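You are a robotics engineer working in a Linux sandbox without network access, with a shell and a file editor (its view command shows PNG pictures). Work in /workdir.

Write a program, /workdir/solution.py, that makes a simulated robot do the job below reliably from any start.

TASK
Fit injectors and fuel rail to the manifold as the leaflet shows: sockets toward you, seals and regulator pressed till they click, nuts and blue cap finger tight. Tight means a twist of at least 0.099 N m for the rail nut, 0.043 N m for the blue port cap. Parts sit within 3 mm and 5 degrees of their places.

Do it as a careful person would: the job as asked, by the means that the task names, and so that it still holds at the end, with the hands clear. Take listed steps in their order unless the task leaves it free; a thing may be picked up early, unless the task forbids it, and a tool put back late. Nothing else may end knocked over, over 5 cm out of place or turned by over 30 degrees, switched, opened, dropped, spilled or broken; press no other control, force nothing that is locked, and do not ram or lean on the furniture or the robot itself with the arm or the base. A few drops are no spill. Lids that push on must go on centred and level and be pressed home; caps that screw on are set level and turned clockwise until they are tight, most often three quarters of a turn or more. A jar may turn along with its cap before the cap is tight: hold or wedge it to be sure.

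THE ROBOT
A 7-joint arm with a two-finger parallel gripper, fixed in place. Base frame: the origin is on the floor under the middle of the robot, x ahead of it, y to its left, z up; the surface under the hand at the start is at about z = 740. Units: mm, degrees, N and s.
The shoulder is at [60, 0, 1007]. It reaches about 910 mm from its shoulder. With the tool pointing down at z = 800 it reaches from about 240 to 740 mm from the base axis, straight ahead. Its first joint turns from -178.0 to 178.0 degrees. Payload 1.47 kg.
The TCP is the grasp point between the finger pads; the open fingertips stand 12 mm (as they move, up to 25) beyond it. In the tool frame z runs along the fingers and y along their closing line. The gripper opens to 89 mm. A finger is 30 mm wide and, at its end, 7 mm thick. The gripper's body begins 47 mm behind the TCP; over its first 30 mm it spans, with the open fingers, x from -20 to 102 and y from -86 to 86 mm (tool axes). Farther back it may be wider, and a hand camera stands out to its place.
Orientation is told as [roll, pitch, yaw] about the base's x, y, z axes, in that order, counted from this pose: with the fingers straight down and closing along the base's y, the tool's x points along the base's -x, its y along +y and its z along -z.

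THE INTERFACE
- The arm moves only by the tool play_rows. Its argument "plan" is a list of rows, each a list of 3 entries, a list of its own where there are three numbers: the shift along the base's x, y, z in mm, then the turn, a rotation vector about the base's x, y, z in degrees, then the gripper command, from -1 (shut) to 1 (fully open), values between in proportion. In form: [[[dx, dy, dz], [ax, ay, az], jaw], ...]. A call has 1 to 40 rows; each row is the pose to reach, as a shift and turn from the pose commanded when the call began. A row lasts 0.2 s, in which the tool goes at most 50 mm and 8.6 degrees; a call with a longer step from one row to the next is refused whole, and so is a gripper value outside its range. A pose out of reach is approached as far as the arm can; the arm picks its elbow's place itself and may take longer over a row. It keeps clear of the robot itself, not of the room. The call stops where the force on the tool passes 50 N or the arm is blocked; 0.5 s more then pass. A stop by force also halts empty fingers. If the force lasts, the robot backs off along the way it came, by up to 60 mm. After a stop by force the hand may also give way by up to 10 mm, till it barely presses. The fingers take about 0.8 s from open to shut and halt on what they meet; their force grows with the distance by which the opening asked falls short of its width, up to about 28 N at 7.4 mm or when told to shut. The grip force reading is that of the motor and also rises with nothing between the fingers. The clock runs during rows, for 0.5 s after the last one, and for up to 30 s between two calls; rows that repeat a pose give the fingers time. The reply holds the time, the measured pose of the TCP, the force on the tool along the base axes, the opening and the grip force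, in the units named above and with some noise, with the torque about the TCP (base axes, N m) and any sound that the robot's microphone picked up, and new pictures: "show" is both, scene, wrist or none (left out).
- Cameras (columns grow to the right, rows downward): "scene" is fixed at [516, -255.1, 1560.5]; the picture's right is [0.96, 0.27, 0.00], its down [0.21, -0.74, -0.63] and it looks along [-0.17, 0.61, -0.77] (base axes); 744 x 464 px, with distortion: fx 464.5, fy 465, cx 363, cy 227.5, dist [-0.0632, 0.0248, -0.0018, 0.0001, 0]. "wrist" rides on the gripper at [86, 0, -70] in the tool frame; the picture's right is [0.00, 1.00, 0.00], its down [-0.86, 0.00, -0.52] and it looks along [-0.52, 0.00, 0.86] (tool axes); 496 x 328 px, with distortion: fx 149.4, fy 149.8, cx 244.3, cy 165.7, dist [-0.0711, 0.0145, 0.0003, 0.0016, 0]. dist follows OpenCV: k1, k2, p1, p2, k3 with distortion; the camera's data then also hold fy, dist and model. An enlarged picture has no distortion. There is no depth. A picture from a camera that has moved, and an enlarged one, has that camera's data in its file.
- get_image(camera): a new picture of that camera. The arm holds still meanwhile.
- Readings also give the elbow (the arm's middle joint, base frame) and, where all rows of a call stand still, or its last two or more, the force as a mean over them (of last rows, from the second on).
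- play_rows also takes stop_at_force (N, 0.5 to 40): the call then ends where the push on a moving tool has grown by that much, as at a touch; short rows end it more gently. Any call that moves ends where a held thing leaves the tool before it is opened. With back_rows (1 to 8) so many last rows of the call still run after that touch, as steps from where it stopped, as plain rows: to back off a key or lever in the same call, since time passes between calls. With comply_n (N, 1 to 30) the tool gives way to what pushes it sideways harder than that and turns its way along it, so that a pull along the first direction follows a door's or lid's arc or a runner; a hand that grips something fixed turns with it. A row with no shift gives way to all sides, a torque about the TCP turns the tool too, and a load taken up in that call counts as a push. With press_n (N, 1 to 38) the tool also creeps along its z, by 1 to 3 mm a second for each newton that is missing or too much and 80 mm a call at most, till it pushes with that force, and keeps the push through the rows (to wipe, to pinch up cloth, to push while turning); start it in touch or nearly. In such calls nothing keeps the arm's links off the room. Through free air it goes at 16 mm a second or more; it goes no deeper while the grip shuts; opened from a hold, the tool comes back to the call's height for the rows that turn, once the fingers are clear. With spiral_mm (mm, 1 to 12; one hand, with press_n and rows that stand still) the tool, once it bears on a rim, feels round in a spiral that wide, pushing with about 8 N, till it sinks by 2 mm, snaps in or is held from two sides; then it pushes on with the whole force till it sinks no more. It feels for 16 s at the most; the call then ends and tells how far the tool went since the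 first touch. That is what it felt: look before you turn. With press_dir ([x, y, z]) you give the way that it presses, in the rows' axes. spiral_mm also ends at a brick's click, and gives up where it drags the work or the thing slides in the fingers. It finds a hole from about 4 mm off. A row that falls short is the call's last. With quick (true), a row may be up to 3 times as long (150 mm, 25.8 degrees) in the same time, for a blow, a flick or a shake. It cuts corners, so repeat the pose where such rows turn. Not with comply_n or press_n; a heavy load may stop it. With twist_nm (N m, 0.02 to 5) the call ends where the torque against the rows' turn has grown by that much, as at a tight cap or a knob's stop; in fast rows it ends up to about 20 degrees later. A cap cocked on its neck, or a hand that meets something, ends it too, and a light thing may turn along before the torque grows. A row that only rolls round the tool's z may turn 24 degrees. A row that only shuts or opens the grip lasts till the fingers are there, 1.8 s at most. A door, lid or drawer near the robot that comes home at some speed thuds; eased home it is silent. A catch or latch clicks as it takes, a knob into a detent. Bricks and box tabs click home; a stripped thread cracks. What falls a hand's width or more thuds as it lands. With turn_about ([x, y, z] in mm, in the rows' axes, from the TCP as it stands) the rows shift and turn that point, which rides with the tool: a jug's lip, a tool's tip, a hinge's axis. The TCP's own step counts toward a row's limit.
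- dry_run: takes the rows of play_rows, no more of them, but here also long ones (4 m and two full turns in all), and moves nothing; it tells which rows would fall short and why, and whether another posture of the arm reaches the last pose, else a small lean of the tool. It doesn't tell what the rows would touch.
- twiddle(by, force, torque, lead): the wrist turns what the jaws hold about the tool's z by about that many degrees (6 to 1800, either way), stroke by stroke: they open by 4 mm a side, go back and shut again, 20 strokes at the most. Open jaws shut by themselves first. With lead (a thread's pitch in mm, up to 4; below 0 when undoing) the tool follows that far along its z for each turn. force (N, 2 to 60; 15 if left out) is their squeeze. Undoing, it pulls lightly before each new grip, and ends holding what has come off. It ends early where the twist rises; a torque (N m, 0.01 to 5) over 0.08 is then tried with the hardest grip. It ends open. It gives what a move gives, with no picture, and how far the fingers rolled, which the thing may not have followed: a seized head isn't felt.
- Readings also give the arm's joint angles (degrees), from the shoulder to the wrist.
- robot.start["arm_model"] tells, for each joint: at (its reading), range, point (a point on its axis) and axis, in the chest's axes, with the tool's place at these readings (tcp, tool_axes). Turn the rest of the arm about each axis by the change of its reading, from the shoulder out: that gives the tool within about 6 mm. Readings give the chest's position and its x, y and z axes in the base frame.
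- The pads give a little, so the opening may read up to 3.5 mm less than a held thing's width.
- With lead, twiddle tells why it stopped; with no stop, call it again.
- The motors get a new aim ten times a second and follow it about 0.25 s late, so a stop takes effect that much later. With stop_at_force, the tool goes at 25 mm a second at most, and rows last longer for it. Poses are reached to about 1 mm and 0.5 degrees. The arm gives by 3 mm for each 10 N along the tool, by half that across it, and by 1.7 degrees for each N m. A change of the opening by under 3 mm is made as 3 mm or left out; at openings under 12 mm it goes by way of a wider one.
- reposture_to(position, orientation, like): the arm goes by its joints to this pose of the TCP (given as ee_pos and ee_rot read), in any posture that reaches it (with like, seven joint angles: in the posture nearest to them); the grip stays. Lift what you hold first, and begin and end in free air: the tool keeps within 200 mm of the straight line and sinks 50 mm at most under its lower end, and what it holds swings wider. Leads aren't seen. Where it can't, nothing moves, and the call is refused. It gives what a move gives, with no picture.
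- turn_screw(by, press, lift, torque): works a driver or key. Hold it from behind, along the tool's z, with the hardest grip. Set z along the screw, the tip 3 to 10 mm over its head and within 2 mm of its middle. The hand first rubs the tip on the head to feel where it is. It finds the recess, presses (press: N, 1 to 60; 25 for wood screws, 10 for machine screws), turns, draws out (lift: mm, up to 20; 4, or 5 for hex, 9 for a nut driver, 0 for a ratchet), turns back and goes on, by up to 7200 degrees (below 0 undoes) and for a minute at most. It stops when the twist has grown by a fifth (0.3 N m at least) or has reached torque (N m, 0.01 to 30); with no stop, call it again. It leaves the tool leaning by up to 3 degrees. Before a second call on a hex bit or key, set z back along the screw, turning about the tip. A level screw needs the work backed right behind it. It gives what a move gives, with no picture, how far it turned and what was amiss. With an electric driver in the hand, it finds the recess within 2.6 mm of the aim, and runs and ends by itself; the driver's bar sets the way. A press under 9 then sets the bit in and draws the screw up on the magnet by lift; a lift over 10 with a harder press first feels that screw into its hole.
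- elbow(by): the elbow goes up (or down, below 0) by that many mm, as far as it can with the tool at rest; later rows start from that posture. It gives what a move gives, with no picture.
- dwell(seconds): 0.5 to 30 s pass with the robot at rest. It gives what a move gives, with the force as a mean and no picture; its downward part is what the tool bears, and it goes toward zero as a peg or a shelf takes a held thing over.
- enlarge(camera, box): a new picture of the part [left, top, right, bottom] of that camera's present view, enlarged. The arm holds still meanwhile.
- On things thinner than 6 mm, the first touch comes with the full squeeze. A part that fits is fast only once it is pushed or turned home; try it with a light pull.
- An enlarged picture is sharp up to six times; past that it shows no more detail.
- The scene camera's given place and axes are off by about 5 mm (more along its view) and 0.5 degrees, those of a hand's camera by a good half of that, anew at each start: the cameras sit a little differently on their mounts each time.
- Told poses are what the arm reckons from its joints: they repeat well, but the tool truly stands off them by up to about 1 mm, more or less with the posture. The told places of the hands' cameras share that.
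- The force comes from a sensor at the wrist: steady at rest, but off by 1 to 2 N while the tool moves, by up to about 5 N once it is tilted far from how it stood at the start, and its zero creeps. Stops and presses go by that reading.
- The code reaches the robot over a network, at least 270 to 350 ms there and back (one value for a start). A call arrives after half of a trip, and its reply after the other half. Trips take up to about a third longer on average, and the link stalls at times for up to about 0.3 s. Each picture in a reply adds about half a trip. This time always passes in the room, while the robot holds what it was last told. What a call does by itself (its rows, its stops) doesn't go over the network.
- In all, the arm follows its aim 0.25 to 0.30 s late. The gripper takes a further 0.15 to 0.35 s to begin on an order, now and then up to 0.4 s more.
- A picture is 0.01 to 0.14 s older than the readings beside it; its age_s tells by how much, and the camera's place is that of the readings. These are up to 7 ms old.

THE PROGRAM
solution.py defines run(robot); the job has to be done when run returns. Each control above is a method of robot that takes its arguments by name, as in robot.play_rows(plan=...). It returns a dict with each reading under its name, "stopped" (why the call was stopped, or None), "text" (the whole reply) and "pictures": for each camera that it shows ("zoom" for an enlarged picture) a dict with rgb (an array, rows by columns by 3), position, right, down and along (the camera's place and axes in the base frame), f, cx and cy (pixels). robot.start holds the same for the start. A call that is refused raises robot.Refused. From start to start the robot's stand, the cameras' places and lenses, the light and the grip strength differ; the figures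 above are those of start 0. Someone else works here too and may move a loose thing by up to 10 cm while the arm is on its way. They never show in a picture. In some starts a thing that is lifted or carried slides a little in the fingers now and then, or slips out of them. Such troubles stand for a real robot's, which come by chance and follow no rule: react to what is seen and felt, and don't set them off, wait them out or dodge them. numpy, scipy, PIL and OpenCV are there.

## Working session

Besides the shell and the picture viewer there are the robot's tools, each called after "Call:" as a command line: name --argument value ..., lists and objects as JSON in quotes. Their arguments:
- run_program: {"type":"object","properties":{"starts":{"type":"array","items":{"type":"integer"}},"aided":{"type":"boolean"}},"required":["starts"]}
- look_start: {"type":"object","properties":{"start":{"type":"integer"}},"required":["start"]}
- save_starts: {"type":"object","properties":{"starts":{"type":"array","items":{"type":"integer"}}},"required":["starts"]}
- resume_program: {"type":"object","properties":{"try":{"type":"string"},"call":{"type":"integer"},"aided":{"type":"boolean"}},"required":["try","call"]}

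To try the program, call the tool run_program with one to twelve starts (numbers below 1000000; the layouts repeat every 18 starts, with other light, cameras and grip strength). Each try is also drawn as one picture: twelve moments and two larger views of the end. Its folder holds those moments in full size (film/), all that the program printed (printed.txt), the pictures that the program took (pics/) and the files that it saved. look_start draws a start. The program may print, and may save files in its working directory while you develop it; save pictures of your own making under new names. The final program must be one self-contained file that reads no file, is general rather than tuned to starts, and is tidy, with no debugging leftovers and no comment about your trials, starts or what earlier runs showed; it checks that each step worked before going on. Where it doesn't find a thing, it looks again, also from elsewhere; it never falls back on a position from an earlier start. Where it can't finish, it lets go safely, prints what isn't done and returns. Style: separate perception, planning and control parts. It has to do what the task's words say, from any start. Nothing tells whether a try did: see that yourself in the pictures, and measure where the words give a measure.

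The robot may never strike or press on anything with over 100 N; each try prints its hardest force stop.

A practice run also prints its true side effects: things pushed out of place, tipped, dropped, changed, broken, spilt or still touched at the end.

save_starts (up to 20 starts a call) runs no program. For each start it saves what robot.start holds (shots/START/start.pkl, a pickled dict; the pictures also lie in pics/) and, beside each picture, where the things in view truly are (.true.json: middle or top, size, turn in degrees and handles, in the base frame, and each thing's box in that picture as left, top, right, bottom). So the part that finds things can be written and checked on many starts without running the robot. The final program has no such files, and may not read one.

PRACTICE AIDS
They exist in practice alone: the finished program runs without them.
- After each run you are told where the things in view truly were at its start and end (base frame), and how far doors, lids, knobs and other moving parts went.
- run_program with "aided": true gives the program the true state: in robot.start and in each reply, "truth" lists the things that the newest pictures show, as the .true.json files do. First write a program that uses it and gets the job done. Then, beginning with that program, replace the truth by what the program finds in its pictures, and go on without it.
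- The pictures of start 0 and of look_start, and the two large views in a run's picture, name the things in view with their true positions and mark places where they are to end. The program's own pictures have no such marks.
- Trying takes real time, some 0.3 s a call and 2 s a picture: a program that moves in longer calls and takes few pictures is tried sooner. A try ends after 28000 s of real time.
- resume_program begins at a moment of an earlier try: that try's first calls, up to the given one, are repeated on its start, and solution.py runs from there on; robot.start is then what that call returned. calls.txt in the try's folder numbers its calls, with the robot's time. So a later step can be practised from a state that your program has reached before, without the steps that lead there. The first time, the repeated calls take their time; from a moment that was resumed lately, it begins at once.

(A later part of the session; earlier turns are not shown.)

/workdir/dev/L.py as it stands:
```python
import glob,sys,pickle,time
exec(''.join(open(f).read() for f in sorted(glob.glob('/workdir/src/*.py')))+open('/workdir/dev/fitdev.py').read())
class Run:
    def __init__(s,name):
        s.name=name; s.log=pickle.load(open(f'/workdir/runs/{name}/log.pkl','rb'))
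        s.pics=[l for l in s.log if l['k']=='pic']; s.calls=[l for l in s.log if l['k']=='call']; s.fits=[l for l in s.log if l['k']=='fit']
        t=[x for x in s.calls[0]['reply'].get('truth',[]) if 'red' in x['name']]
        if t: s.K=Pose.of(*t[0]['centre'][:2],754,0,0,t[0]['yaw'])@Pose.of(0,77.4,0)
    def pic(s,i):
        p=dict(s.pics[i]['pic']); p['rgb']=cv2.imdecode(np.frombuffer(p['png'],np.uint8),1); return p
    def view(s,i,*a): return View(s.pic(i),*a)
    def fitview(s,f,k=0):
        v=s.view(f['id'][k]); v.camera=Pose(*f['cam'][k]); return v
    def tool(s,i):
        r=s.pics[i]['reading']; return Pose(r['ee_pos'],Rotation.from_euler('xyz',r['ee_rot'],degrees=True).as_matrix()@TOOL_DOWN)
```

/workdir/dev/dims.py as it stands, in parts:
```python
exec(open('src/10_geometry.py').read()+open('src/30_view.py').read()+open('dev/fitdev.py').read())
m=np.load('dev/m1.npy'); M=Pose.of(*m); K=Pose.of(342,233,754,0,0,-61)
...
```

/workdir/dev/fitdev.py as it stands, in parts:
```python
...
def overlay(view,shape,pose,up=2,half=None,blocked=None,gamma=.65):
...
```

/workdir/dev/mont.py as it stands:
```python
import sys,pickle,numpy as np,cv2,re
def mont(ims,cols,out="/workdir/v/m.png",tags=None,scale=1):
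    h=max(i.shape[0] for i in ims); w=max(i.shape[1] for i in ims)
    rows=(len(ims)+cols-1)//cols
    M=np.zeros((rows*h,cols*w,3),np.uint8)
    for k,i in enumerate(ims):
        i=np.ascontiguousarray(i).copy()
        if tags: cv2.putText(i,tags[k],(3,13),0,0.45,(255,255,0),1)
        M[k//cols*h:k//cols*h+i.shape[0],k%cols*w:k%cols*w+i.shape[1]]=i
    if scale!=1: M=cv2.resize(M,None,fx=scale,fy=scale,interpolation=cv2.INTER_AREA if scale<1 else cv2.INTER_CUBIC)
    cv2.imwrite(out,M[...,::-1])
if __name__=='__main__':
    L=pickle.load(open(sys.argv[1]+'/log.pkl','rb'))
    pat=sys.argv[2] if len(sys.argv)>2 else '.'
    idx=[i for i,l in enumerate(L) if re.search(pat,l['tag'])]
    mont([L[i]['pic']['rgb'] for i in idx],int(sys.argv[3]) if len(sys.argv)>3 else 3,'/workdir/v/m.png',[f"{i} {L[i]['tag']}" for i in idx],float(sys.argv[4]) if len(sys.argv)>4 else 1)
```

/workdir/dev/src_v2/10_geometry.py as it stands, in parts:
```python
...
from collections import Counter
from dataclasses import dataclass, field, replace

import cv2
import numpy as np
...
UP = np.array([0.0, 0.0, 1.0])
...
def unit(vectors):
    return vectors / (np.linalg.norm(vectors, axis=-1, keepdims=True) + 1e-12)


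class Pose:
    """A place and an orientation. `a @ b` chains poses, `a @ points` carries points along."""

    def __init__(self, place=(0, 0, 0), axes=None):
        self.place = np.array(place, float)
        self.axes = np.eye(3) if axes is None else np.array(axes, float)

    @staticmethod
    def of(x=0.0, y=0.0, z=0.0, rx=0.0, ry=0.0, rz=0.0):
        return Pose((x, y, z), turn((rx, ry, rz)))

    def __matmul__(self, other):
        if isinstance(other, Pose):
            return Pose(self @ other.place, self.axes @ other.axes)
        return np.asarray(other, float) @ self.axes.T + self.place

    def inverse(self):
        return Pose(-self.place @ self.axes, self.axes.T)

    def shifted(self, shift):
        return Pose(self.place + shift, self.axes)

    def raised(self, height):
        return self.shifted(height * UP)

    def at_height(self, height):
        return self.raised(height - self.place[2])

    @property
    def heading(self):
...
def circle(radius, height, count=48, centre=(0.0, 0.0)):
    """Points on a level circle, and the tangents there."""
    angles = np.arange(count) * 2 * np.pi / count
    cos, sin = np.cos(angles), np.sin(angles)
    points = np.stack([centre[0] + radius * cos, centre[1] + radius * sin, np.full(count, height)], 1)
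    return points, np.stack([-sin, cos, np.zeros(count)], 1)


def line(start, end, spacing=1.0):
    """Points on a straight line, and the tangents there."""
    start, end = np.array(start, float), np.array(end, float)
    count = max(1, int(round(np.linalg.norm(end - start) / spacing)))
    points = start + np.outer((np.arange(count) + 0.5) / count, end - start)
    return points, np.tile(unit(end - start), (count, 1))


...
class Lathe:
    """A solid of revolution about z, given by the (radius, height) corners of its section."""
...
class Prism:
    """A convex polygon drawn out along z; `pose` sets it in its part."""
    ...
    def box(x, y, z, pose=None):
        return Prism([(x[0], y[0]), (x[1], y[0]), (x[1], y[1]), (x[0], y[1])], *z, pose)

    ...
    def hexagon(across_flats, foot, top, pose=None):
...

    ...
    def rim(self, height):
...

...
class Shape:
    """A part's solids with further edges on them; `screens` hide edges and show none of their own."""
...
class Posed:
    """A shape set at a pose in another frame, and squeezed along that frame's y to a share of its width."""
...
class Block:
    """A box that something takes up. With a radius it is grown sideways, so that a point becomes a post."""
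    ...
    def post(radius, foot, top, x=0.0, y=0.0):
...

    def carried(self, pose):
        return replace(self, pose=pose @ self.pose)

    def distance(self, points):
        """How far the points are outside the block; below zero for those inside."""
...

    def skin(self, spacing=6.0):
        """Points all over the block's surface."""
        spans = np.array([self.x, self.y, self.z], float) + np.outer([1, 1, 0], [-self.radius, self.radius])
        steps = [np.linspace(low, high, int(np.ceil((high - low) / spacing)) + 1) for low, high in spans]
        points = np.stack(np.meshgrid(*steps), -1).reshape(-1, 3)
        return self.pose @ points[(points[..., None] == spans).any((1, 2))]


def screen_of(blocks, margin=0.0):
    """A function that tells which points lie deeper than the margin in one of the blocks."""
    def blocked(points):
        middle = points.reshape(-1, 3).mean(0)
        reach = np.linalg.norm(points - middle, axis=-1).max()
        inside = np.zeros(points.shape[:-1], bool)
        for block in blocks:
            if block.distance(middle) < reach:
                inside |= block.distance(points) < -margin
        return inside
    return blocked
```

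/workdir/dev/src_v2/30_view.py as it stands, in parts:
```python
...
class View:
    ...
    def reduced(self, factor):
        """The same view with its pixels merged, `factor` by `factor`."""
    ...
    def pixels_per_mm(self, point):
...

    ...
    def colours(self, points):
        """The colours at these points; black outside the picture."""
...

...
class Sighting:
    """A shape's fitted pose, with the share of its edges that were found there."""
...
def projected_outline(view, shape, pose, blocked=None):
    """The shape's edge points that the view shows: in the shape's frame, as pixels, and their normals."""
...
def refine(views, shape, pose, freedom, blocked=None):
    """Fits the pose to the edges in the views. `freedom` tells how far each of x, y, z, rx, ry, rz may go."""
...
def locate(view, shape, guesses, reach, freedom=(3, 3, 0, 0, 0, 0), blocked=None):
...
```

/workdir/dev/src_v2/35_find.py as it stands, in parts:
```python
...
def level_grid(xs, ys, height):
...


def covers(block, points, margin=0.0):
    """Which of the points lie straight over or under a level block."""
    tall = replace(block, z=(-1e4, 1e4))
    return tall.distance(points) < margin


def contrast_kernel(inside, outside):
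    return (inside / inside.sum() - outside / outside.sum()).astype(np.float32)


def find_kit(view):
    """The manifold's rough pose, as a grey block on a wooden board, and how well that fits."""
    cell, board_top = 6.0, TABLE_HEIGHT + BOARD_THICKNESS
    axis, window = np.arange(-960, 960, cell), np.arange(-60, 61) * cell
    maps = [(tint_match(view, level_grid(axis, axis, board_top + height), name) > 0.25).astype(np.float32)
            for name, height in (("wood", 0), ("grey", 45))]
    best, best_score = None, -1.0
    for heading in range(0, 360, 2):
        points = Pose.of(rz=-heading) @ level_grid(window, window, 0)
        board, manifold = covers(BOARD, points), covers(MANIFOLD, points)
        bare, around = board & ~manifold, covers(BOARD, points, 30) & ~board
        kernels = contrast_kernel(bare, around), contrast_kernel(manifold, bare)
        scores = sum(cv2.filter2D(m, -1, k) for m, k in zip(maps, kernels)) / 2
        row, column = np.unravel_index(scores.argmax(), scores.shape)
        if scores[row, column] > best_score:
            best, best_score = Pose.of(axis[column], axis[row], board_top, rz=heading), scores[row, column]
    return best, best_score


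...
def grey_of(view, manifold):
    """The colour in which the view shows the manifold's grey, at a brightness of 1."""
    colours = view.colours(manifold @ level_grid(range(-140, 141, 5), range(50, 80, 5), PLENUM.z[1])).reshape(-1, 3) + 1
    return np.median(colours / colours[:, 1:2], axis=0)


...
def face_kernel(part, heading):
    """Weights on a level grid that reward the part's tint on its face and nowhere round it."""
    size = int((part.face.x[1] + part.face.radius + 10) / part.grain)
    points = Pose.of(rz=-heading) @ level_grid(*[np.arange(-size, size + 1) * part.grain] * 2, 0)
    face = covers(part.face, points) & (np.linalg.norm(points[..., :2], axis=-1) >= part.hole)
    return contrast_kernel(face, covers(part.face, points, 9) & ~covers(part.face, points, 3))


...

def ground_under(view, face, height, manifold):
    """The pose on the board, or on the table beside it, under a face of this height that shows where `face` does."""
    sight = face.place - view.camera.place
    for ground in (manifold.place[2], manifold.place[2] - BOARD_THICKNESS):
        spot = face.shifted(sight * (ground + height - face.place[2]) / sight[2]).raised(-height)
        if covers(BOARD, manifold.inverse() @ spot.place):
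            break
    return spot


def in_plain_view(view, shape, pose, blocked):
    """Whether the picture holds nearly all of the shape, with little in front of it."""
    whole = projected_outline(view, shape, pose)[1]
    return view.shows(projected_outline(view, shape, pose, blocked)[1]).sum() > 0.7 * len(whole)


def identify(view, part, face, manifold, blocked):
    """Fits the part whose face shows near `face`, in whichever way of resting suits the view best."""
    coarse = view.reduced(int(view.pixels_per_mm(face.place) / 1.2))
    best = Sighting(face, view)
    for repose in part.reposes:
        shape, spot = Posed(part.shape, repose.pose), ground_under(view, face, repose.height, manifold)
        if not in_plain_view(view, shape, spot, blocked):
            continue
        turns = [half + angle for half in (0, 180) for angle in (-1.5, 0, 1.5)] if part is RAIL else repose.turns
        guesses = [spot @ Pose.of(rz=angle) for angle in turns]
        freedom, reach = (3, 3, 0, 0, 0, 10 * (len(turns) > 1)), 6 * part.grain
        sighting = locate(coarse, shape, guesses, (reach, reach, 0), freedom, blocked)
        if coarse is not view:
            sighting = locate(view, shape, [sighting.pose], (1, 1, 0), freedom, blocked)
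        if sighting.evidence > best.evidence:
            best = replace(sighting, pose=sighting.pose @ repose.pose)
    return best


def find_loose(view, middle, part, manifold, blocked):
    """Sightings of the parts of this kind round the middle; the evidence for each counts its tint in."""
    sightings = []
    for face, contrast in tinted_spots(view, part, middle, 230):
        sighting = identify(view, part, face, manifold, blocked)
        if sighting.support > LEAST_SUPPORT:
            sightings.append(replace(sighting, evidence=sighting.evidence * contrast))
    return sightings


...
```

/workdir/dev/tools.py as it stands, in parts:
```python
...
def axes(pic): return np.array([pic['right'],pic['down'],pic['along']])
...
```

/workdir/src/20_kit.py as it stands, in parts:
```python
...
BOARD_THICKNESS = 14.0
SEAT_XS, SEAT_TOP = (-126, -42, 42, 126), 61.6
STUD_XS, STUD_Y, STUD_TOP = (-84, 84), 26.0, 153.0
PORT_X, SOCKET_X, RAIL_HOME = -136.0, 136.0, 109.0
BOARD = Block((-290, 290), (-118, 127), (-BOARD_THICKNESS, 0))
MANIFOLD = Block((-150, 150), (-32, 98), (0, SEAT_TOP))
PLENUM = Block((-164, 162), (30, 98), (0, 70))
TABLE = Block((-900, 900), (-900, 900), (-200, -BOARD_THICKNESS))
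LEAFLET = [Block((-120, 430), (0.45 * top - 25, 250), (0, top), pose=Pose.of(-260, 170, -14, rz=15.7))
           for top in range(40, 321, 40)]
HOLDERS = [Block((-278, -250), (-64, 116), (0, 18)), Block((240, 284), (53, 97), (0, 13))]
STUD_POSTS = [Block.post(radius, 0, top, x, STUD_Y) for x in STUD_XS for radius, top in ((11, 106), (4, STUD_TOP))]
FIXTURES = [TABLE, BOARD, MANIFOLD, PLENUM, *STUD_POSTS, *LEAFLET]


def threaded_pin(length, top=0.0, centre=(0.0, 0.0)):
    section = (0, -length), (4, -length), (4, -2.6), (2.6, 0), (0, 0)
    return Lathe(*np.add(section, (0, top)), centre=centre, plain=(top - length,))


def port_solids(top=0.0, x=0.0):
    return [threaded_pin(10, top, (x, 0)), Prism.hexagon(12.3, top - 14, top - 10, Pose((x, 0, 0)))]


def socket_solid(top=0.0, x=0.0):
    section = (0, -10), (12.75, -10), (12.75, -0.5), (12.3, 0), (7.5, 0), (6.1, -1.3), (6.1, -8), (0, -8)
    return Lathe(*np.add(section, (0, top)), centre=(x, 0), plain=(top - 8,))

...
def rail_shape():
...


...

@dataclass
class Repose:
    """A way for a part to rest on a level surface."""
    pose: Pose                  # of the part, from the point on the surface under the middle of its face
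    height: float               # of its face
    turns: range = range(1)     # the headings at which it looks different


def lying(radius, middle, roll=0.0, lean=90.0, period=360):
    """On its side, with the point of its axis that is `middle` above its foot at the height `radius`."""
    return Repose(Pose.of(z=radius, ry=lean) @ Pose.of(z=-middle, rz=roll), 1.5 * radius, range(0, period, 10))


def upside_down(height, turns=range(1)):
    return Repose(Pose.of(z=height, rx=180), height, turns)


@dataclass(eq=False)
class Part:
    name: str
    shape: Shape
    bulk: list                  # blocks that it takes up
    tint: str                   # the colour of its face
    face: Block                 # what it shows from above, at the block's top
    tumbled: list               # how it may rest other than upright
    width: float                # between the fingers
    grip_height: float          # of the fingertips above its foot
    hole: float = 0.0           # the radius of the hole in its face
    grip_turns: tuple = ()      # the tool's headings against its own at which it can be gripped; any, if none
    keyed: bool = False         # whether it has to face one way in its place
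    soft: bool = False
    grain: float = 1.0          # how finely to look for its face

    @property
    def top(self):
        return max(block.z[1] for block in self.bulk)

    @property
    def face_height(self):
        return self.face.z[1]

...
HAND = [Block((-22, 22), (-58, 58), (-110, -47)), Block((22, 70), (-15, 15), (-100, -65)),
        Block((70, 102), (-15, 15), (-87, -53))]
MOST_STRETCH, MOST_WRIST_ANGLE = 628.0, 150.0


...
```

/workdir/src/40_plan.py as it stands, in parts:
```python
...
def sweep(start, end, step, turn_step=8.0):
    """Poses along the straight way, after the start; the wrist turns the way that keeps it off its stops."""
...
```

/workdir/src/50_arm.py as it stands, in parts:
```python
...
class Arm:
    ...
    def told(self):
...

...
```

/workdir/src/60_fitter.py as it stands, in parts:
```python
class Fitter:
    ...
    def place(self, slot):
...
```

View /workdir/v/m.png

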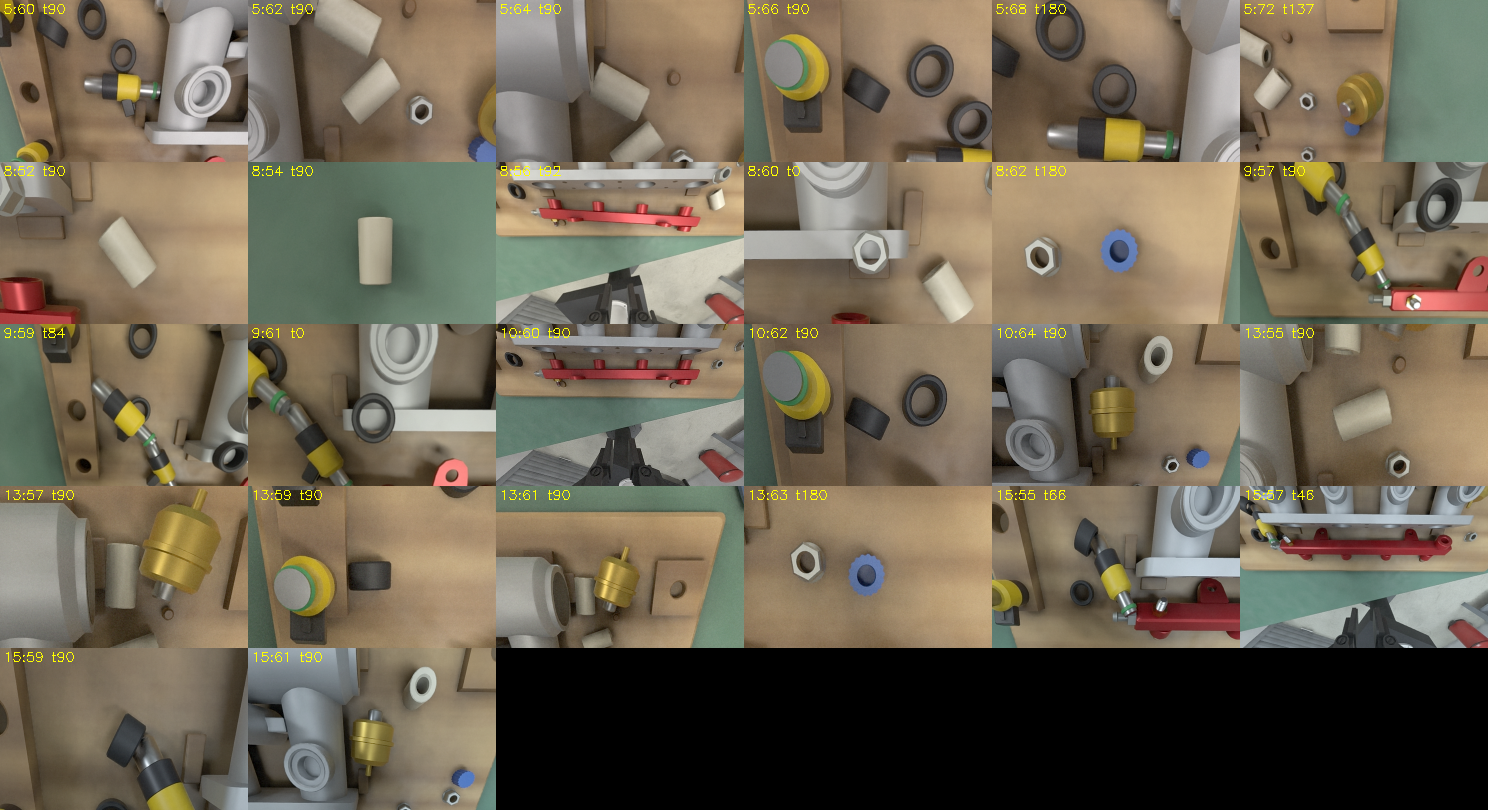

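```bash
cd /workdir
cat dev/fitdev.py; python - <<'E'
exec(open('/workdir/dev/L.py').read())
for n in range(18,28):
    R=Run(f'020_start{n}'); j=np.array([c['reply']['joint angles'] for c in R.calls[3:] if 'joint angles' in c['reply']]); print(n,j.min(0)[[0,2,4,6]],j.max(0)[[0,2,4,6]])
E
cat > dev/man.py <<'E'
exec(open('/workdir/dev/L.py').read())
def setup(name):
    R=Run(name); f=[f for f in R.fits if f['shape']=='SEAT_ROW'][-1]; K=Pose(*f['pose']); v=R.fitview(f); mount=v.told.inverse()@v.camera
    return R,K,mount,grey_of(v,K)
def wire(v,K,blocks,up=2):
    im=cv2.resize(np.clip((v.rgb/255.)**.7*270,0,255).astype(np.uint8),None,fx=up,fy=up,interpolation=cv2.INTER_CUBIC)
    for b in blocks:
        if b.radius: s=Shape(Lathe((0,b.z[0]),(b.radius,b.z[0]),(b.radius,b.z[1]),(0,b.z[1]),centre=(b.x[0],b.y[0])))
        else: s=Shape(Prism.box(b.x,b.y,b.z))
        p=projected_outline(v,s,K@b.pose)[1]
        for x,y in (p+.5)*up-.5:
            if 0<=x<im.shape[1] and 0<=y<im.shape[0]: im[int(y),int(x)]=(255,0,255)
    return im
E
cat > /tmp/m1.py <<'E'
exec(open('/workdir/dev/man.py').read())
R,K,mount,grey=setup('022_start8')
def pipe(r,a,b):
    a,b=np.array(a,float),np.array(b,float); z=unit(b-a); x=unit(np.cross(z,UP)); return Block((0,0),(0,0),(0,np.linalg.norm(b-a)),r,Pose(a,np.stack([x,np.cross(z,x),z],1)))
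B=[Block((-150,150),(-36,-27),(0,52)),pipe(34,(-150,66,35),(150,66,35)),pipe(26,(-164,66,35),(162,66,35)),*[pipe(19,(x,-27,28),(x,45,28)) for x in SEAT_XS],*[Block.post(14.65,40,61.6,x) for x in SEAT_XS],*HOLDERS,*STUD_POSTS,
 *[Block.post(4,0,10,205,y) for y in(50,100)],*[Block.post(6,0,10,x,-91) for x in(-126,126)]]
ids=[i for i,p in enumerate(R.pics) if p['stack'][-1:]==['survey']]
mont([wire(R.view(i,mount),K,B,1.5) for i in (ids[0],ids[2],56,57)],2)
E
python /tmp/m1.py
```

```text
import sys,pickle; sys.path.insert(0,'/workdir/dev')
from mont import mont
import numpy as np
np.set_printoptions(suppress=True,precision=2,linewidth=200)
def load(run): return pickle.load(open(f'/workdir/runs/{run}/log.pkl','rb'))
def overlay(view,shape,pose,up=2,half=None,blocked=None,gamma=.65):
    im=cv2.resize(view.rgb,None,fx=up,fy=up,interpolation=cv2.INTER_CUBIC)
    im=np.clip((im/255.)**gamma*280,0,255).astype(np.uint8)
    pts,px,n=projected_outline(view,shape,pose,blocked)
    if len(px):
        off,ok=nearest_edges(view,px,n,2.0)
        for u,o,k in zip(px,off,ok):
            c=tuple(int(round(x)) for x in (u+.5)*up-.5); cv2.rectangle(im,c,(c[0]+(up>1),c[1]+(up>1)),(0,255,0) if k and abs(o)<1 else (255,0,255),-1)
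        if half:
            u=np.clip((((px.min(0)+px.max(0))/2+.5)*up).astype(int),0,im.shape[1::-1]); im=np.pad(im,((half,half),(half,half),(0,0))); im=im[u[1]:u[1]+2*half,u[0]:u[0]+2*half]
    elif half: im=im[:2*half,:2*half]
    return im
def fit_dims(make,x0,obs,sig=1.0,iters=4,free=(1,1,0,0,0,0)):
    """obs: list of (view,pose); fits dims x with per-view pose freedom (by alternation with joint GN)"""
    x=np.array(x0,float); poses=[p for v,p in obs]; free=np.array(free)>0; nf=free.sum()
    for it in range(iters):
        sh=make(*x); J=[];r=[]
        pert=[make(*(x+0.02*np.eye(len(x))[k])) for k in range(len(x))]
        for i,((v,_),p) in enumerate(zip(obs,poses)):
            eye=p.inverse()@v.camera.place
            pts,px,n=projected_outline(v,sh,p); ins=v.shows(px,4); pts,px,n=pts[ins],px[ins],n[ins]
            off,ok=nearest_edges(v,px,n,3 if it<2 else 2)
            from scipy.spatial import cKDTree
            Jx=[]
            for s2 in pert:
                allp=joined(s2.edges+[c for so in s2.solids for c in so.curves(eye)])[0]
                d,j=cKDTree(allp).query(pts); dd=((v.project(p@allp[j])-px)*n).sum(1)/0.02; dd[d>0.1]=0; Jx.append(dd)
            Jp=np.zeros((len(pts),nf*len(obs)))
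            for a,k in enumerate(np.where(free)[0]): Jp[:,nf*i+a]=((v.project(p@Pose.of(*0.01*np.eye(6)[k])@pts)-px)*n).sum(1)/0.01
            J.append(np.c_[np.array(Jx).T,Jp][ok]); r.append(off[ok])
        J=np.concatenate(J); r=np.concatenate(r); d=np.zeros(J.shape[1])
        for _ in range(8):
            w=1/(1+((r-J@d)/0.6)**2); d=np.linalg.solve(J.T@(J*w[:,None])+np.eye(len(d))*2/sig**2,J.T@(w*r))
        x=x+d[:len(x)]
        for i in range(len(obs)):
            e=np.zeros(6); e[free]=d[len(x)+nf*i:len(x)+nf*(i+1)]; poses[i]=poses[i]@Pose.of(*e)
    print('dims',x.round(2).tolist(),'res',np.median(abs(r)).round(2),len(r)); return x,poses
18 [  1.5 -30.7 -24.4 -97.5] [ 61.9  40.   13.7 112.9]
19 [ -30.3  -44.8  -27.6 -110.4] [ 20.   14.6  14.8 101.9]
20 [   5.3 -114.5  -18.5 -101.4] [115.7  20.8  89.  175.5]
21 [  3.2 -23.9 -17.7 -95.2] [ 59.5  27.    9.7 104. ]
22 [  18.4 -117.   -22.8 -101. ] [108.3  21.   87.9 175.4]
23 [  6.6 -32.7 -18.4 -86.2] [ 91.3  33.9  19.5 116.4]
24 [  7.4 -25.4 -24.5 -90.1] [ 61.8  26.5  11.7 107.7]
25 [ -1.4 -32.4 -24.5 -97.4] [ 61.3  40.4  17.  111.8]
26 [ -29.6  -44.6  -27.2 -108.8] [ 19.9  15.2  14.6 102.9]
27 [   1.9  -21.7  -21.6 -101.3] [ 47.1  29.1   7.9 102.9]
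```

View /workdir/v/m.png

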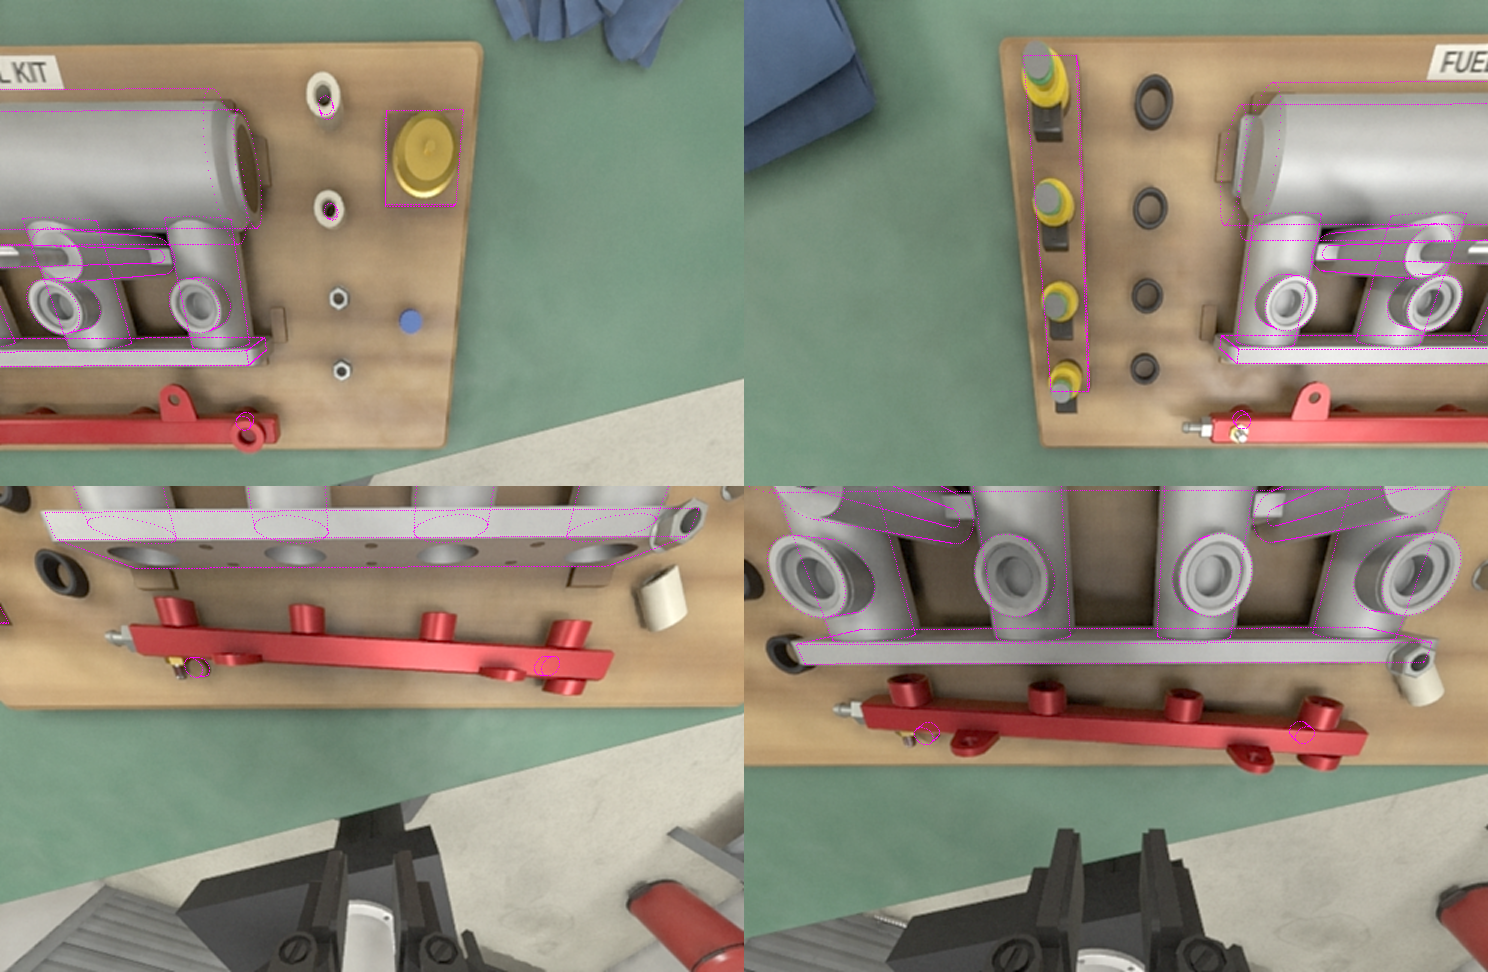

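```bash
cd /workdir && cat > /tmp/m2.py <<'E'
exec(open('/workdir/dev/man.py').read())
R=Run('020_start20'); last=None
for c in R.calls[3:]:
    r=c['reply']
    if 'joint angles' in r:
        j=np.array(r['joint angles'])
        if last is not None and abs(j[2]-last[2])>22: print(c['call'],c['stack'][-2:],last[[0,1,2,4,6]],'->',j[[0,1,2,4,6]],r['elbow'],r['ee_pos'])
        last=j
R,K,mount,grey=setup('021_start0'); ids=[i for i,p in enumerate(R.pics) if p['stack'][-1:]==['census']]
ims=[]
for i,x0 in ((ids[2],-300),(ids[0],100)):
    v=R.view(i,mount); xs=np.arange(x0,x0+200,.3); ys=np.arange(130,-125,-.3)
    im=np.clip((v.colours(K@level_grid(xs,ys,6))/255)**.6*300,0,255).astype(np.uint8)
    for x in range(x0,x0+200,20): cv2.line(im,(int((x-x0)/.3),0),(int((x-x0)/.3),900),(0,255,255),1); cv2.putText(im,str(x),(int((x-x0)/.3),30),0,.4,(255,255,255))
    for y in range(-120,130,20): cv2.line(im,(0,int((130-y)/.3)),(900,int((130-y)/.3)),(0,255,255),1); cv2.putText(im,str(y),(0,int((130-y)/.3)),0,.4,(255,255,255))
    ims.append(im)
mont(ims,2)
E
python /tmp/m2.py
```

```text
430 ['screw_home'] [ 48.6  19.6 -10.6   4.1   7.9] -> [ 81.6  27.8 -51.2  23.8 175.5] [124.9, 157.9, 1250.9] [493.1, 357.3, 930.3]
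431 ['screw_home'] [ 81.6  27.8 -51.2  23.8 175.5] -> [  92.2   86.3 -111.8   85.5  175.5] [97.1, 293.1, 1044.9] [492.4, 358.2, 930.3]
434 ['screw_home'] [  92.    86.  -111.5   85.3  175.2] -> [ 72.5  24.3 -39.3  17.4  25.1] [139.0, 139.9, 1257.1] [493.0, 357.4, 925.8]
437 ['screw_home'] [ 59.5  21.3 -23.4   9.7 175.2] -> [  93.6   81.1 -106.4   80.3  175. ] [91.8, 290.0, 1067.2] [494.2, 355.4, 925.8]
481 ['screw_home'] [ 80.6  64.7 -94.   64.3 -43.8] -> [ 74.7  34.2 -65.5  33.4 152.2] [154.0, 164.0, 1237.1] [574.7, 210.2, 928.9]
482 ['screw_home'] [ 74.7  34.2 -65.5  33.4 152.2] -> [ 53.9  22.2 -37.   14.8  14.5] [173.0, 102.1, 1262.8] [575.1, 210.5, 930.9]
485 ['screw_home'] [ 52.6  21.7 -35.5  14.4 163.7] -> [ 33.4  18.9 -12.7   4.3  21.9] [186.0, 69.0, 1268.2] [575.1, 211.0, 928.5]
```

View /workdir/v/m.png

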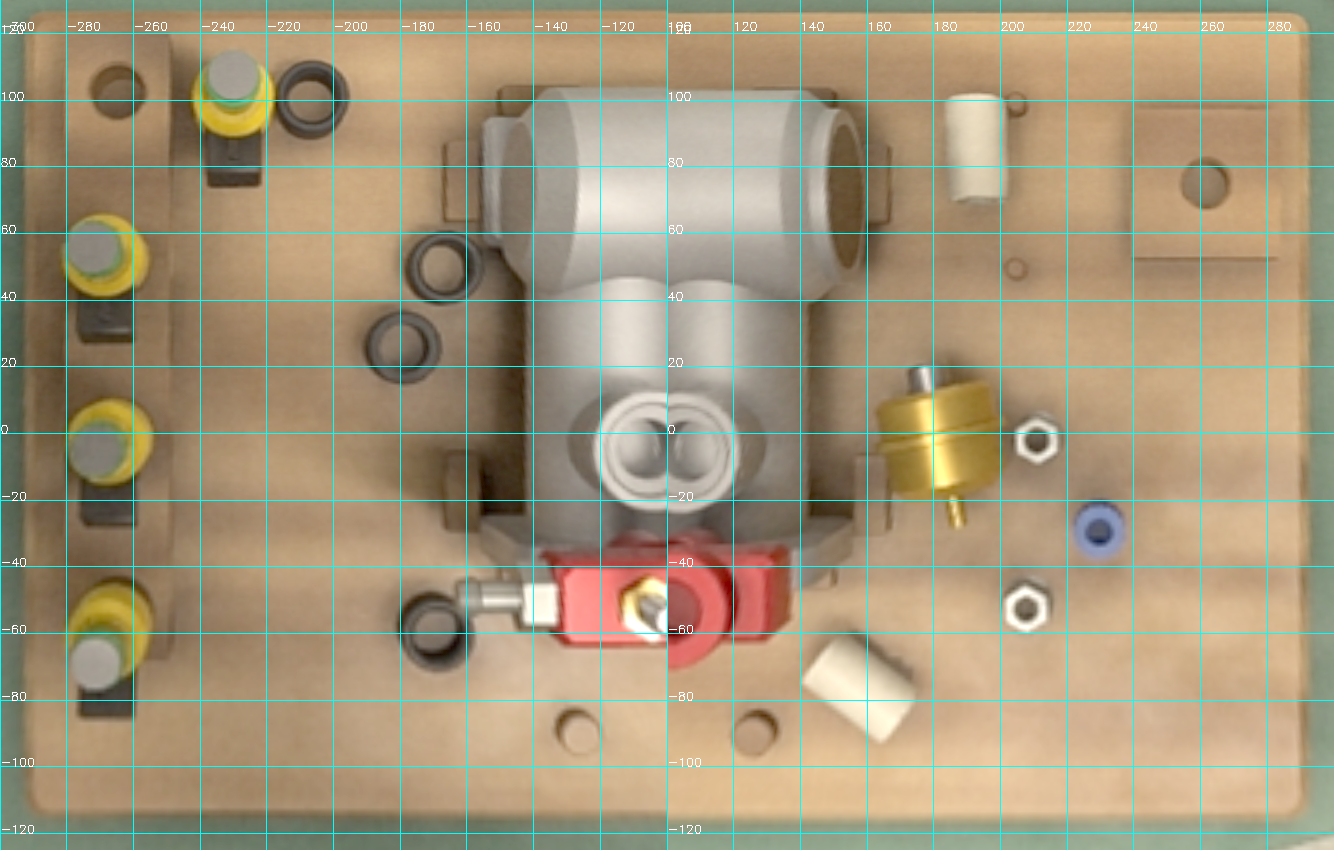

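```bash
cd /workdir
cat > dev/ed.py <<'E'
def sub(f,a,b,n=1):
    f='/workdir/src/'+f; s=open(f).read(); assert s.count(a)>=1,(f,a); assert s.count(a)==n,(f,a,s.count(a)); open(f,'w').write(s.replace(a,b))
def between(f,a,b,new):
    f='/workdir/src/'+f; s=open(f).read(); assert s.count(a)==1,(f,a,s.count(a)); i=s.index(a); j=s.index(b,i) if b else len(s); open(f,'w').write(s[:i]+new+s[j:])
E
python - <<'E'
exec(open('/workdir/dev/ed.py').read())
g='10_geometry.py'
sub(g,'from dataclasses import dataclass, field, replace\n','from dataclasses import dataclass, field, replace\nfrom functools import cached_property\n')
sub(g,'''    def carried(self, pose):''','''    @staticmethod
    def pipe(radius, start, end):
        """A post that lies level."""
        x, y, _ = np.subtract(end, start)
        pose = Pose.of(*start, rz=np.degrees(np.arctan2(y, x))) @ Pose.of(ry=90)
        return Block.post(radius, 0, np.hypot(x, y)).carried(pose)

    @cached_property
    def heights(self):
        """How low and how high it reaches."""
        spans, slopes = np.array([self.x, self.y, self.z], float), self.pose.axes[2]
        half = np.abs(slopes) @ np.ptp(spans, axis=1) / 2 + self.radius * np.hypot(*slopes[:2])
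        return (self.pose @ spans.mean(1))[2] + np.array([-half, half])

    def carried(self, pose):''')
between(g,'    def skin(self, spacing=6.0):','\n\ndef screen_of','''    def covers(self, points, margin=0.0):
        """Which of the points lie straight over or under the block."""
        levels = np.linspace(*self.heights, 3 if self.pose.lean < 5 else 7)[1:-1]
        return np.any([self.distance(points * (1, 1, 0) + level * UP) < margin for level in levels], axis=0)

    def skin(self, spacing=6.0):
        """Points all over the block's surface."""
        core = np.array([self.x, self.y, self.z], float)
        spans = core + np.outer([1, 1, 0], [-self.radius, self.radius])
        steps = [np.linspace(low, high, int(np.ceil((high - low) / spacing)) + 1) for low, high in spans]
        points = np.stack(np.meshgrid(*steps), -1).reshape(-1, 3)
        points = points[(points[..., None] == spans).any((1, 2))]
        inner = np.clip(points, *core.T)
        reach = np.minimum(np.linalg.norm(points - inner, axis=1, keepdims=True), self.radius)
        return self.pose @ (inner + reach * unit(points - inner))
''')
k='20_kit.py'
between(k,'MANIFOLD = Block(','\n\ndef threaded_pin','''TABLE = Block((-900, 900), (-900, 900), (-200, -BOARD_THICKNESS))
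FOOTPRINT = Block((-150, 150), (-32, 98), (0, SEAT_TOP))
PLENUM_Y, PLENUM_TOP = 64, 68
MANIFOLD = [
    Block((-150, 150), (-36, -27), (0, 52)),
    Block.pipe(33, (-150, PLENUM_Y, 35), (150, PLENUM_Y, 35)), Block.pipe(25, (-158, PLENUM_Y, 35), (160, PLENUM_Y, 35)),
    *[Block.pipe(19, (x, -27, 28), (x, 45, 28)) for x in SEAT_XS], *[Block.post(14.7, 30, SEAT_TOP, x) for x in SEAT_XS],
]
STUD_POSTS = [Block.post(radius, 0, top, x, STUD_Y) for x in STUD_XS for radius, top in ((11, 106), (4, STUD_TOP))]
HOLDERS = [
    Block((-278, -250), (-64, 116), (0, 18)), Block((240, 284), (53, 97), (0, 13)),
    *[Block.post(6.5, 0, 10, x, -90) for x in (-126, 126)], *[Block.post(3.5, 0, 10, 205, y) for y in (50, 100)],
    *[Block(x, y, (0, 8)) for x in ((-167, -156), (156, 167)) for y in ((-29, -6), (63, 87))],
    *[Block(x, y, (0, 8)) for x in ((-150, -126), (126, 150)) for y in ((-47, -37), (98, 106))],
]
LEAFLET = [Block((-120, 430), (0.45 * top - 25, 250), (0, top), pose=Pose.of(-260, 170, -14, rz=15.7))
           for top in range(40, 321, 40)]
GROUND = [TABLE, BOARD]
OBSTACLES = [*MANIFOLD, *STUD_POSTS, *HOLDERS, *LEAFLET]
''')
between(k,'@dataclass\nclass Repose:','\n\n@dataclass\nclass Snap:','''@dataclass
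class Repose:
    """A way for a part to rest on a level surface."""
    pose: Pose                  # of the part, from the point on the surface under the middle of its face
    height: float               # of its face
    turns: range                # the headings at which it looks different


@dataclass(eq=False)
class Part:
    name: str
    shape: Shape
    bulk: list                  # blocks that it takes up
    tint: str                   # the colour of its face
    face: Block                 # what it shows from above, at the block's top
    width: float                # between the fingers
    grip_height: float          # of the fingertips above its foot
    waist: tuple                # the height and the width at which it can be gripped from the side
    sway: float                 # how far it may lean and still fall back on its foot
    tumbles: list               # the leans, and rolls about its axis, at which it rests other than upright
    hole: float = 0.0           # the radius of the hole in its face
    grip_turns: tuple = ()      # the tool's headings against its own at which it can be gripped; any, if none
    keyed: bool = False         # whether it has to face one way in its place
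    flips: bool = False         # whether it is the same either way up
    soft: bool = False
    grain: float = 1.0          # how finely to look for its face

    @property
    def top(self):
        return max(block.z[1] for block in self.bulk)

    @property
    def face_height(self):
        return self.face.z[1]

    @cached_property
    def skin(self):
        return np.concatenate([block.skin() for block in self.bulk])

    @cached_property
    def reposes(self):
        reposes = [Repose(Pose(), self.face_height, range(0, 360 if self.keyed else 60 if self.grip_turns else 1, 10))]
        for lean, roll in self.tumbles:
            pose = Pose.of(ry=lean) @ Pose.of(z=-np.mean(self.face.z), rz=roll)
            pose = pose.raised(-min(block.carried(pose).heights[0] for block in self.bulk))
            turns = reposes[0].turns if lean == 180 else range(0, 180 if self.flips else 360, 10)
            reposes.append(Repose(pose, (pose @ (np.mean(self.face.z) * UP))[2] + self.width / 4, turns))
        return reposes


SEAL = Part(
    "seal", Shape(Lathe((7.1, 0), (10, 0), (11, 1), (11, 11), (10.1, 12), (8.6, 12), (7.1, 10.5), plain=(0,))),
    [Block.post(11, 0, 12)], "black", Block.post(11, 0, 12),
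    width=22, grip_height=5.3, waist=(6, 22), sway=40, tumbles=[(90, 0)], hole=7, flips=True, soft=True)
INJECTOR = Part(
    "injector",
    Shape(Lathe((0, 0), (5, 0), (6.5, 2), (6.5, 15.999), (10, 16), (10, 29.5), (10.5, 29.501), (10.5, 46.8), (8, 50),
                (6, 50.001), (6, 60.5), (7.2, 61.5), (7.2, 63), (6, 64), (6, 68), (0, 68), plain=(2, 15.999)),
          Prism.box((-7.5, 7.5), (0, 22), (-4.1, 4.1), Pose.of(0, -21.2, 45.4, rx=-28))),
    [Block.post(6.5, 0, 68), Block.post(10.5, 16, 50),
     Block((-7.5, 7.5), (0, 22), (-4.1, 4.1), pose=Pose.of(0, -21.2, 45.4, rx=-28))],
    "yellow", Block.post(10.5, 33, 45), width=21, grip_height=35.5, waist=(62, 14), sway=0,
    tumbles=[(90, 8), (90, 172), (90, -90), (66, 90)], grip_turns=(90, -90), keyed=True)
SPACER = Part(
    "spacer", Shape(Lathe((4.4, 0), (9, 0), (9, 29.4), (8.5, 30), (5.6, 30), (4.4, 28.7))),
    [Block.post(9, 0, 30)], "cream", Block.post(9, 0, 30),
    width=18, grip_height=14, waist=(20, 18), sway=15, tumbles=[(90, 0)], hole=5, flips=True)
RAIL = Part(
    "rail", rail_shape(),
    [Block((-154, 154), (-10, 10), (14, 32)), Block((-180, -154), (-6, 6), (17, 29)),
     Block.post(4, 32, 46, PORT_X), Block.post(13, 32, 41, SOCKET_X),
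     *[Block.post(10, 0, 14, x) for x in SEAT_XS], *[Block((x - 12, x + 12), (10, 37), (27, 32)) for x in STUD_XS]],
    "red", Block((-154, 154), (-10, 10), (14, 31.5)),
    width=20, grip_height=11.3, waist=(23, 20), sway=0, tumbles=[], grip_turns=(0, 180), keyed=True, grain=2.5)
NUT_BODY = Prism.hexagon(12.95, 0.8, 10)
NUT = Part(
    "nut", Shape(Lathe((0, 0), (7.87, 0), (7.87, 0.8), (0, 0.8), plain=(0,)), screens=[NUT_BODY],
                 edges=[circle(4.1, 11, 40), circle(4.1, 0, 40), *Prism.hexagon(11.4, 10, 11).rim(11),
                        *NUT_BODY.rim(10), *NUT_BODY.rim(1.7)]),
    [Block.post(7.2, 0, 11)], "steel", Block.post(6.2, 0, 11), width=13, grip_height=3.5, waist=(5.5, 14), sway=30,
    tumbles=[(90, 0), (180, 0)], hole=4.2, grip_turns=(30, 90, 150, -30, -90, -150))
REGULATOR = Part(
    "regulator", Shape(Lathe((0, 0), (6, 0), (6, 9.999), (17, 10), (17, 19.5), (18.9, 20), (18.9, 22.1), (17, 22.7),
                             (17, 34), (13, 38), (2.5, 38.001), (2.5, 48), (0, 48))),
    [Block.post(6, 0, 10), Block.post(18, 10, 35), Block.post(13, 35, 38), Block.post(2.5, 38, 48)],
    "gold", Block.post(18, 14, 32),
    width=35, grip_height=22, waist=(24, 35), sway=0, tumbles=[(38, 0), (90, 0), (137, 0)])
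CAP = Part(
    "blue cap", Shape(Lathe((0, 9), (4, 9), (4, 0), (7.4, 0), (7.4, 15), (0, 15), plain=(9,))),
    [Block.post(8, 0, 15)], "blue", Block.post(8, 2, 13),
    width=16, grip_height=5.2, waist=(7.5, 16), sway=30, tumbles=[(90, 0), (180, 0)])
''')
sub(k,'''        Block((70, 102), (-15, 15), (-87, -53))]
''','''        Block((70, 102), (-15, 15), (-87, -53))]
WRIST = [Block.post(46, -200, -110), Block.post(115, -290, -200)]
''')
f='35_find.py'
between(f,'def covers(block','def contrast_kernel','')
sub(f,'covers(BOARD, points), covers(MANIFOLD, points)','BOARD.covers(points), FOOTPRINT.covers(points)')
sub(f,'covers(BOARD, points, 30)','BOARD.covers(points, 30)')
sub(f,'''    colours = view.colours(manifold @ level_grid(range(-140, 141, 5), range(50, 80, 5), PLENUM.z[1])).reshape(-1, 3) + 1
''','''    patch = level_grid(range(-140, 141, 5), range(PLENUM_Y - 15, PLENUM_Y + 15, 5), PLENUM_TOP)
    colours = view.colours(manifold @ patch).reshape(-1, 3) + 1
''')
sub(f,'face = covers(part.face, points) &','face = part.face.covers(points) &')
sub(f,'covers(part.face, points, 9) & ~covers(part.face, points, 3)','part.face.covers(points, 9) & ~part.face.covers(points, 3)')
between(f,'def ground_under(','def in_plain_view','''def spots_under(view, face, height, manifold):
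    """Poses on the ground, and on the manifold, over which a face of this height would show where `face` does."""
    sight, levels = face.place - view.camera.place, np.arange(PLENUM_TOP, -BOARD_THICKNESS - 1.0, -1)
    rises = manifold.place[2] + levels + height - face.place[2]
    spots = face.place + np.outer(rises / sight[2], sight) - height * UP
    hits = [screen_of(blocks, -0.1)(manifold.inverse() @ spots) for blocks in (GROUND, MANIFOLD)]
    return [Pose(spots[hit.argmax()], face.axes) for hit in hits if hit.any()]


''')
between(f,'def identify(','def find_loose','''def identify(view, part, face, manifold, blocked, reach=6.0):
    """Sightings of the part whose face shows near `face`, one for each way in which it may rest; the best first."""
    coarse = view.reduced(int(view.pixels_per_mm(face.place) / 1.2))
    sightings = [Sighting(face, view)]
    for repose in part.reposes:
        shape = Posed(part.shape, repose.pose)
        turns = [half + angle for half in (0, 180) for angle in (-1.5, 0, 1.5)] if part is RAIL else repose.turns
        freedom = (3, 3, 0, 0, 0, 10 * (len(turns) > 1))
        for spot in spots_under(view, face, repose.height, manifold):
            if in_plain_view(view, shape, spot, blocked):
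                guesses = [spot @ Pose.of(rz=angle) for angle in turns]
                sighting = locate(coarse, shape, guesses, reach * part.grain * (1 - UP), freedom, blocked)
                if coarse is not view:
                    sighting = locate(view, shape, [sighting.pose], (1, 1, 0), freedom, blocked)
                sightings.append(replace(sighting, pose=sighting.pose @ repose.pose))
    return sorted(sightings, key=lambda sighting: -sighting.evidence)


def measure(views, part, roughs, blocked, tilts=False):
    """The best fit of the part to two views, from one of the rough poses."""
    def fitted(rough):
        tilt = 4 * (part.top > 20 and (tilts or rough.lean > 1))
        lying = 1 < rough.lean < 179
        freedom = (3, 3, 2, max(tilt, 3 * lying), max(tilt, 3 * lying), 8 * bool(part.grip_turns))
        return refine(views, part.shape, rough, freedom, blocked)

    return max(map(fitted, roughs), key=lambda sighting: sighting.evidence)


''')
sub(f,'sighting = identify(view, part, face, manifold, blocked)\n','sighting = identify(view, part, face, manifold, blocked)[0]\n')
E
cat > dev/t8.py <<'E'
# close-view test on dropped things
exec(open('/workdir/dev/man.py').read())
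P={'yellow':INJECTOR,'seal':SEAL,'spacer':SPACER,'red':RAIL,'nut':NUT,'regul':REGULATOR,'cap':CAP}
rng=np.random.default_rng(0); ims=[];tags=[]
for n in sys.argv[1].split(','):
    R,K,mount,grey=setup(f'022_start{n}'); blocked=screen_of([b.carried(K) for b in GROUND+OBSTACLES],1.5)
    for l in R.log:
        if l['k']!='thing' or l['first']+1>=len(R.pics): continue
        x=l['truth']; part=[p for k,p in P.items() if k in x['name']][0]; vs=[R.view(l['first']+i,mount,grey) for i in(0,1)]
        c=np.array(x['centre'],float); t=time.time()
        c0=K@(R.K.inverse()@c-(0,1.4,0)) if part is not RAIL else c
        face=Pose(c0+(*rng.normal(0,2,2),part.width/4 if x['tilt']>5 else part.face_height-part.top/2),K.axes)
        ss=identify(vs[0],part,face,K,blocked,10); s=measure(vs,part,[q.pose for q in ss[:3]],blocked)
        d=K.axes.T@(s.pose@(part.top/2*UP)-c0); tl=min(x['tilt'],180-x['tilt']) if part.flips else x['tilt']
        bad=abs(s.pose.lean-tl)>6 or np.linalg.norm(d)>(4 if part not in(INJECTOR,RAIL) else 12)
        print(n,l['first'],part.name[:3],'t',x['tilt'],'z',c[2]-754,'| lean %.0f sup %.2f'%(s.pose.lean,s.support),d.round(1),' '.join(f'{q.pose.lean:.0f}:{q.evidence:.0f}' for q in ss[:3]),'%.1fs'%(time.time()-t),'BAD'*int(bad))
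        if bad or s.support<.45:
            for v in vs: ims.append(overlay(v,part.shape,s.pose,up=1,blocked=blocked)); tags.append(f"{n}:{l['first']}")
if ims: mont([cv2.resize(i,None,fx=.75,fy=.75,interpolation=cv2.INTER_AREA) for i in ims[:24]],4,tags=tags[:24])
E
python dev/t8.py 5,8,9,10,13,15
```

```text
Traceback (most recent call last):
  File "/workdir/dev/t8.py", line 2, in <module>
    exec(open('/workdir/dev/man.py').read())
    ~~~~^^^^^^^^^^^^^^^^^^^^^^^^^^^^^^^^^^^^
  File "<string>", line 1, in <module>
  File "<string>", line 2, in <module>
  File "<string>", line 993, in <module>
  File "<string>", line 1042, in Bench
NameError: name 'FIXTURES' is not defined
```

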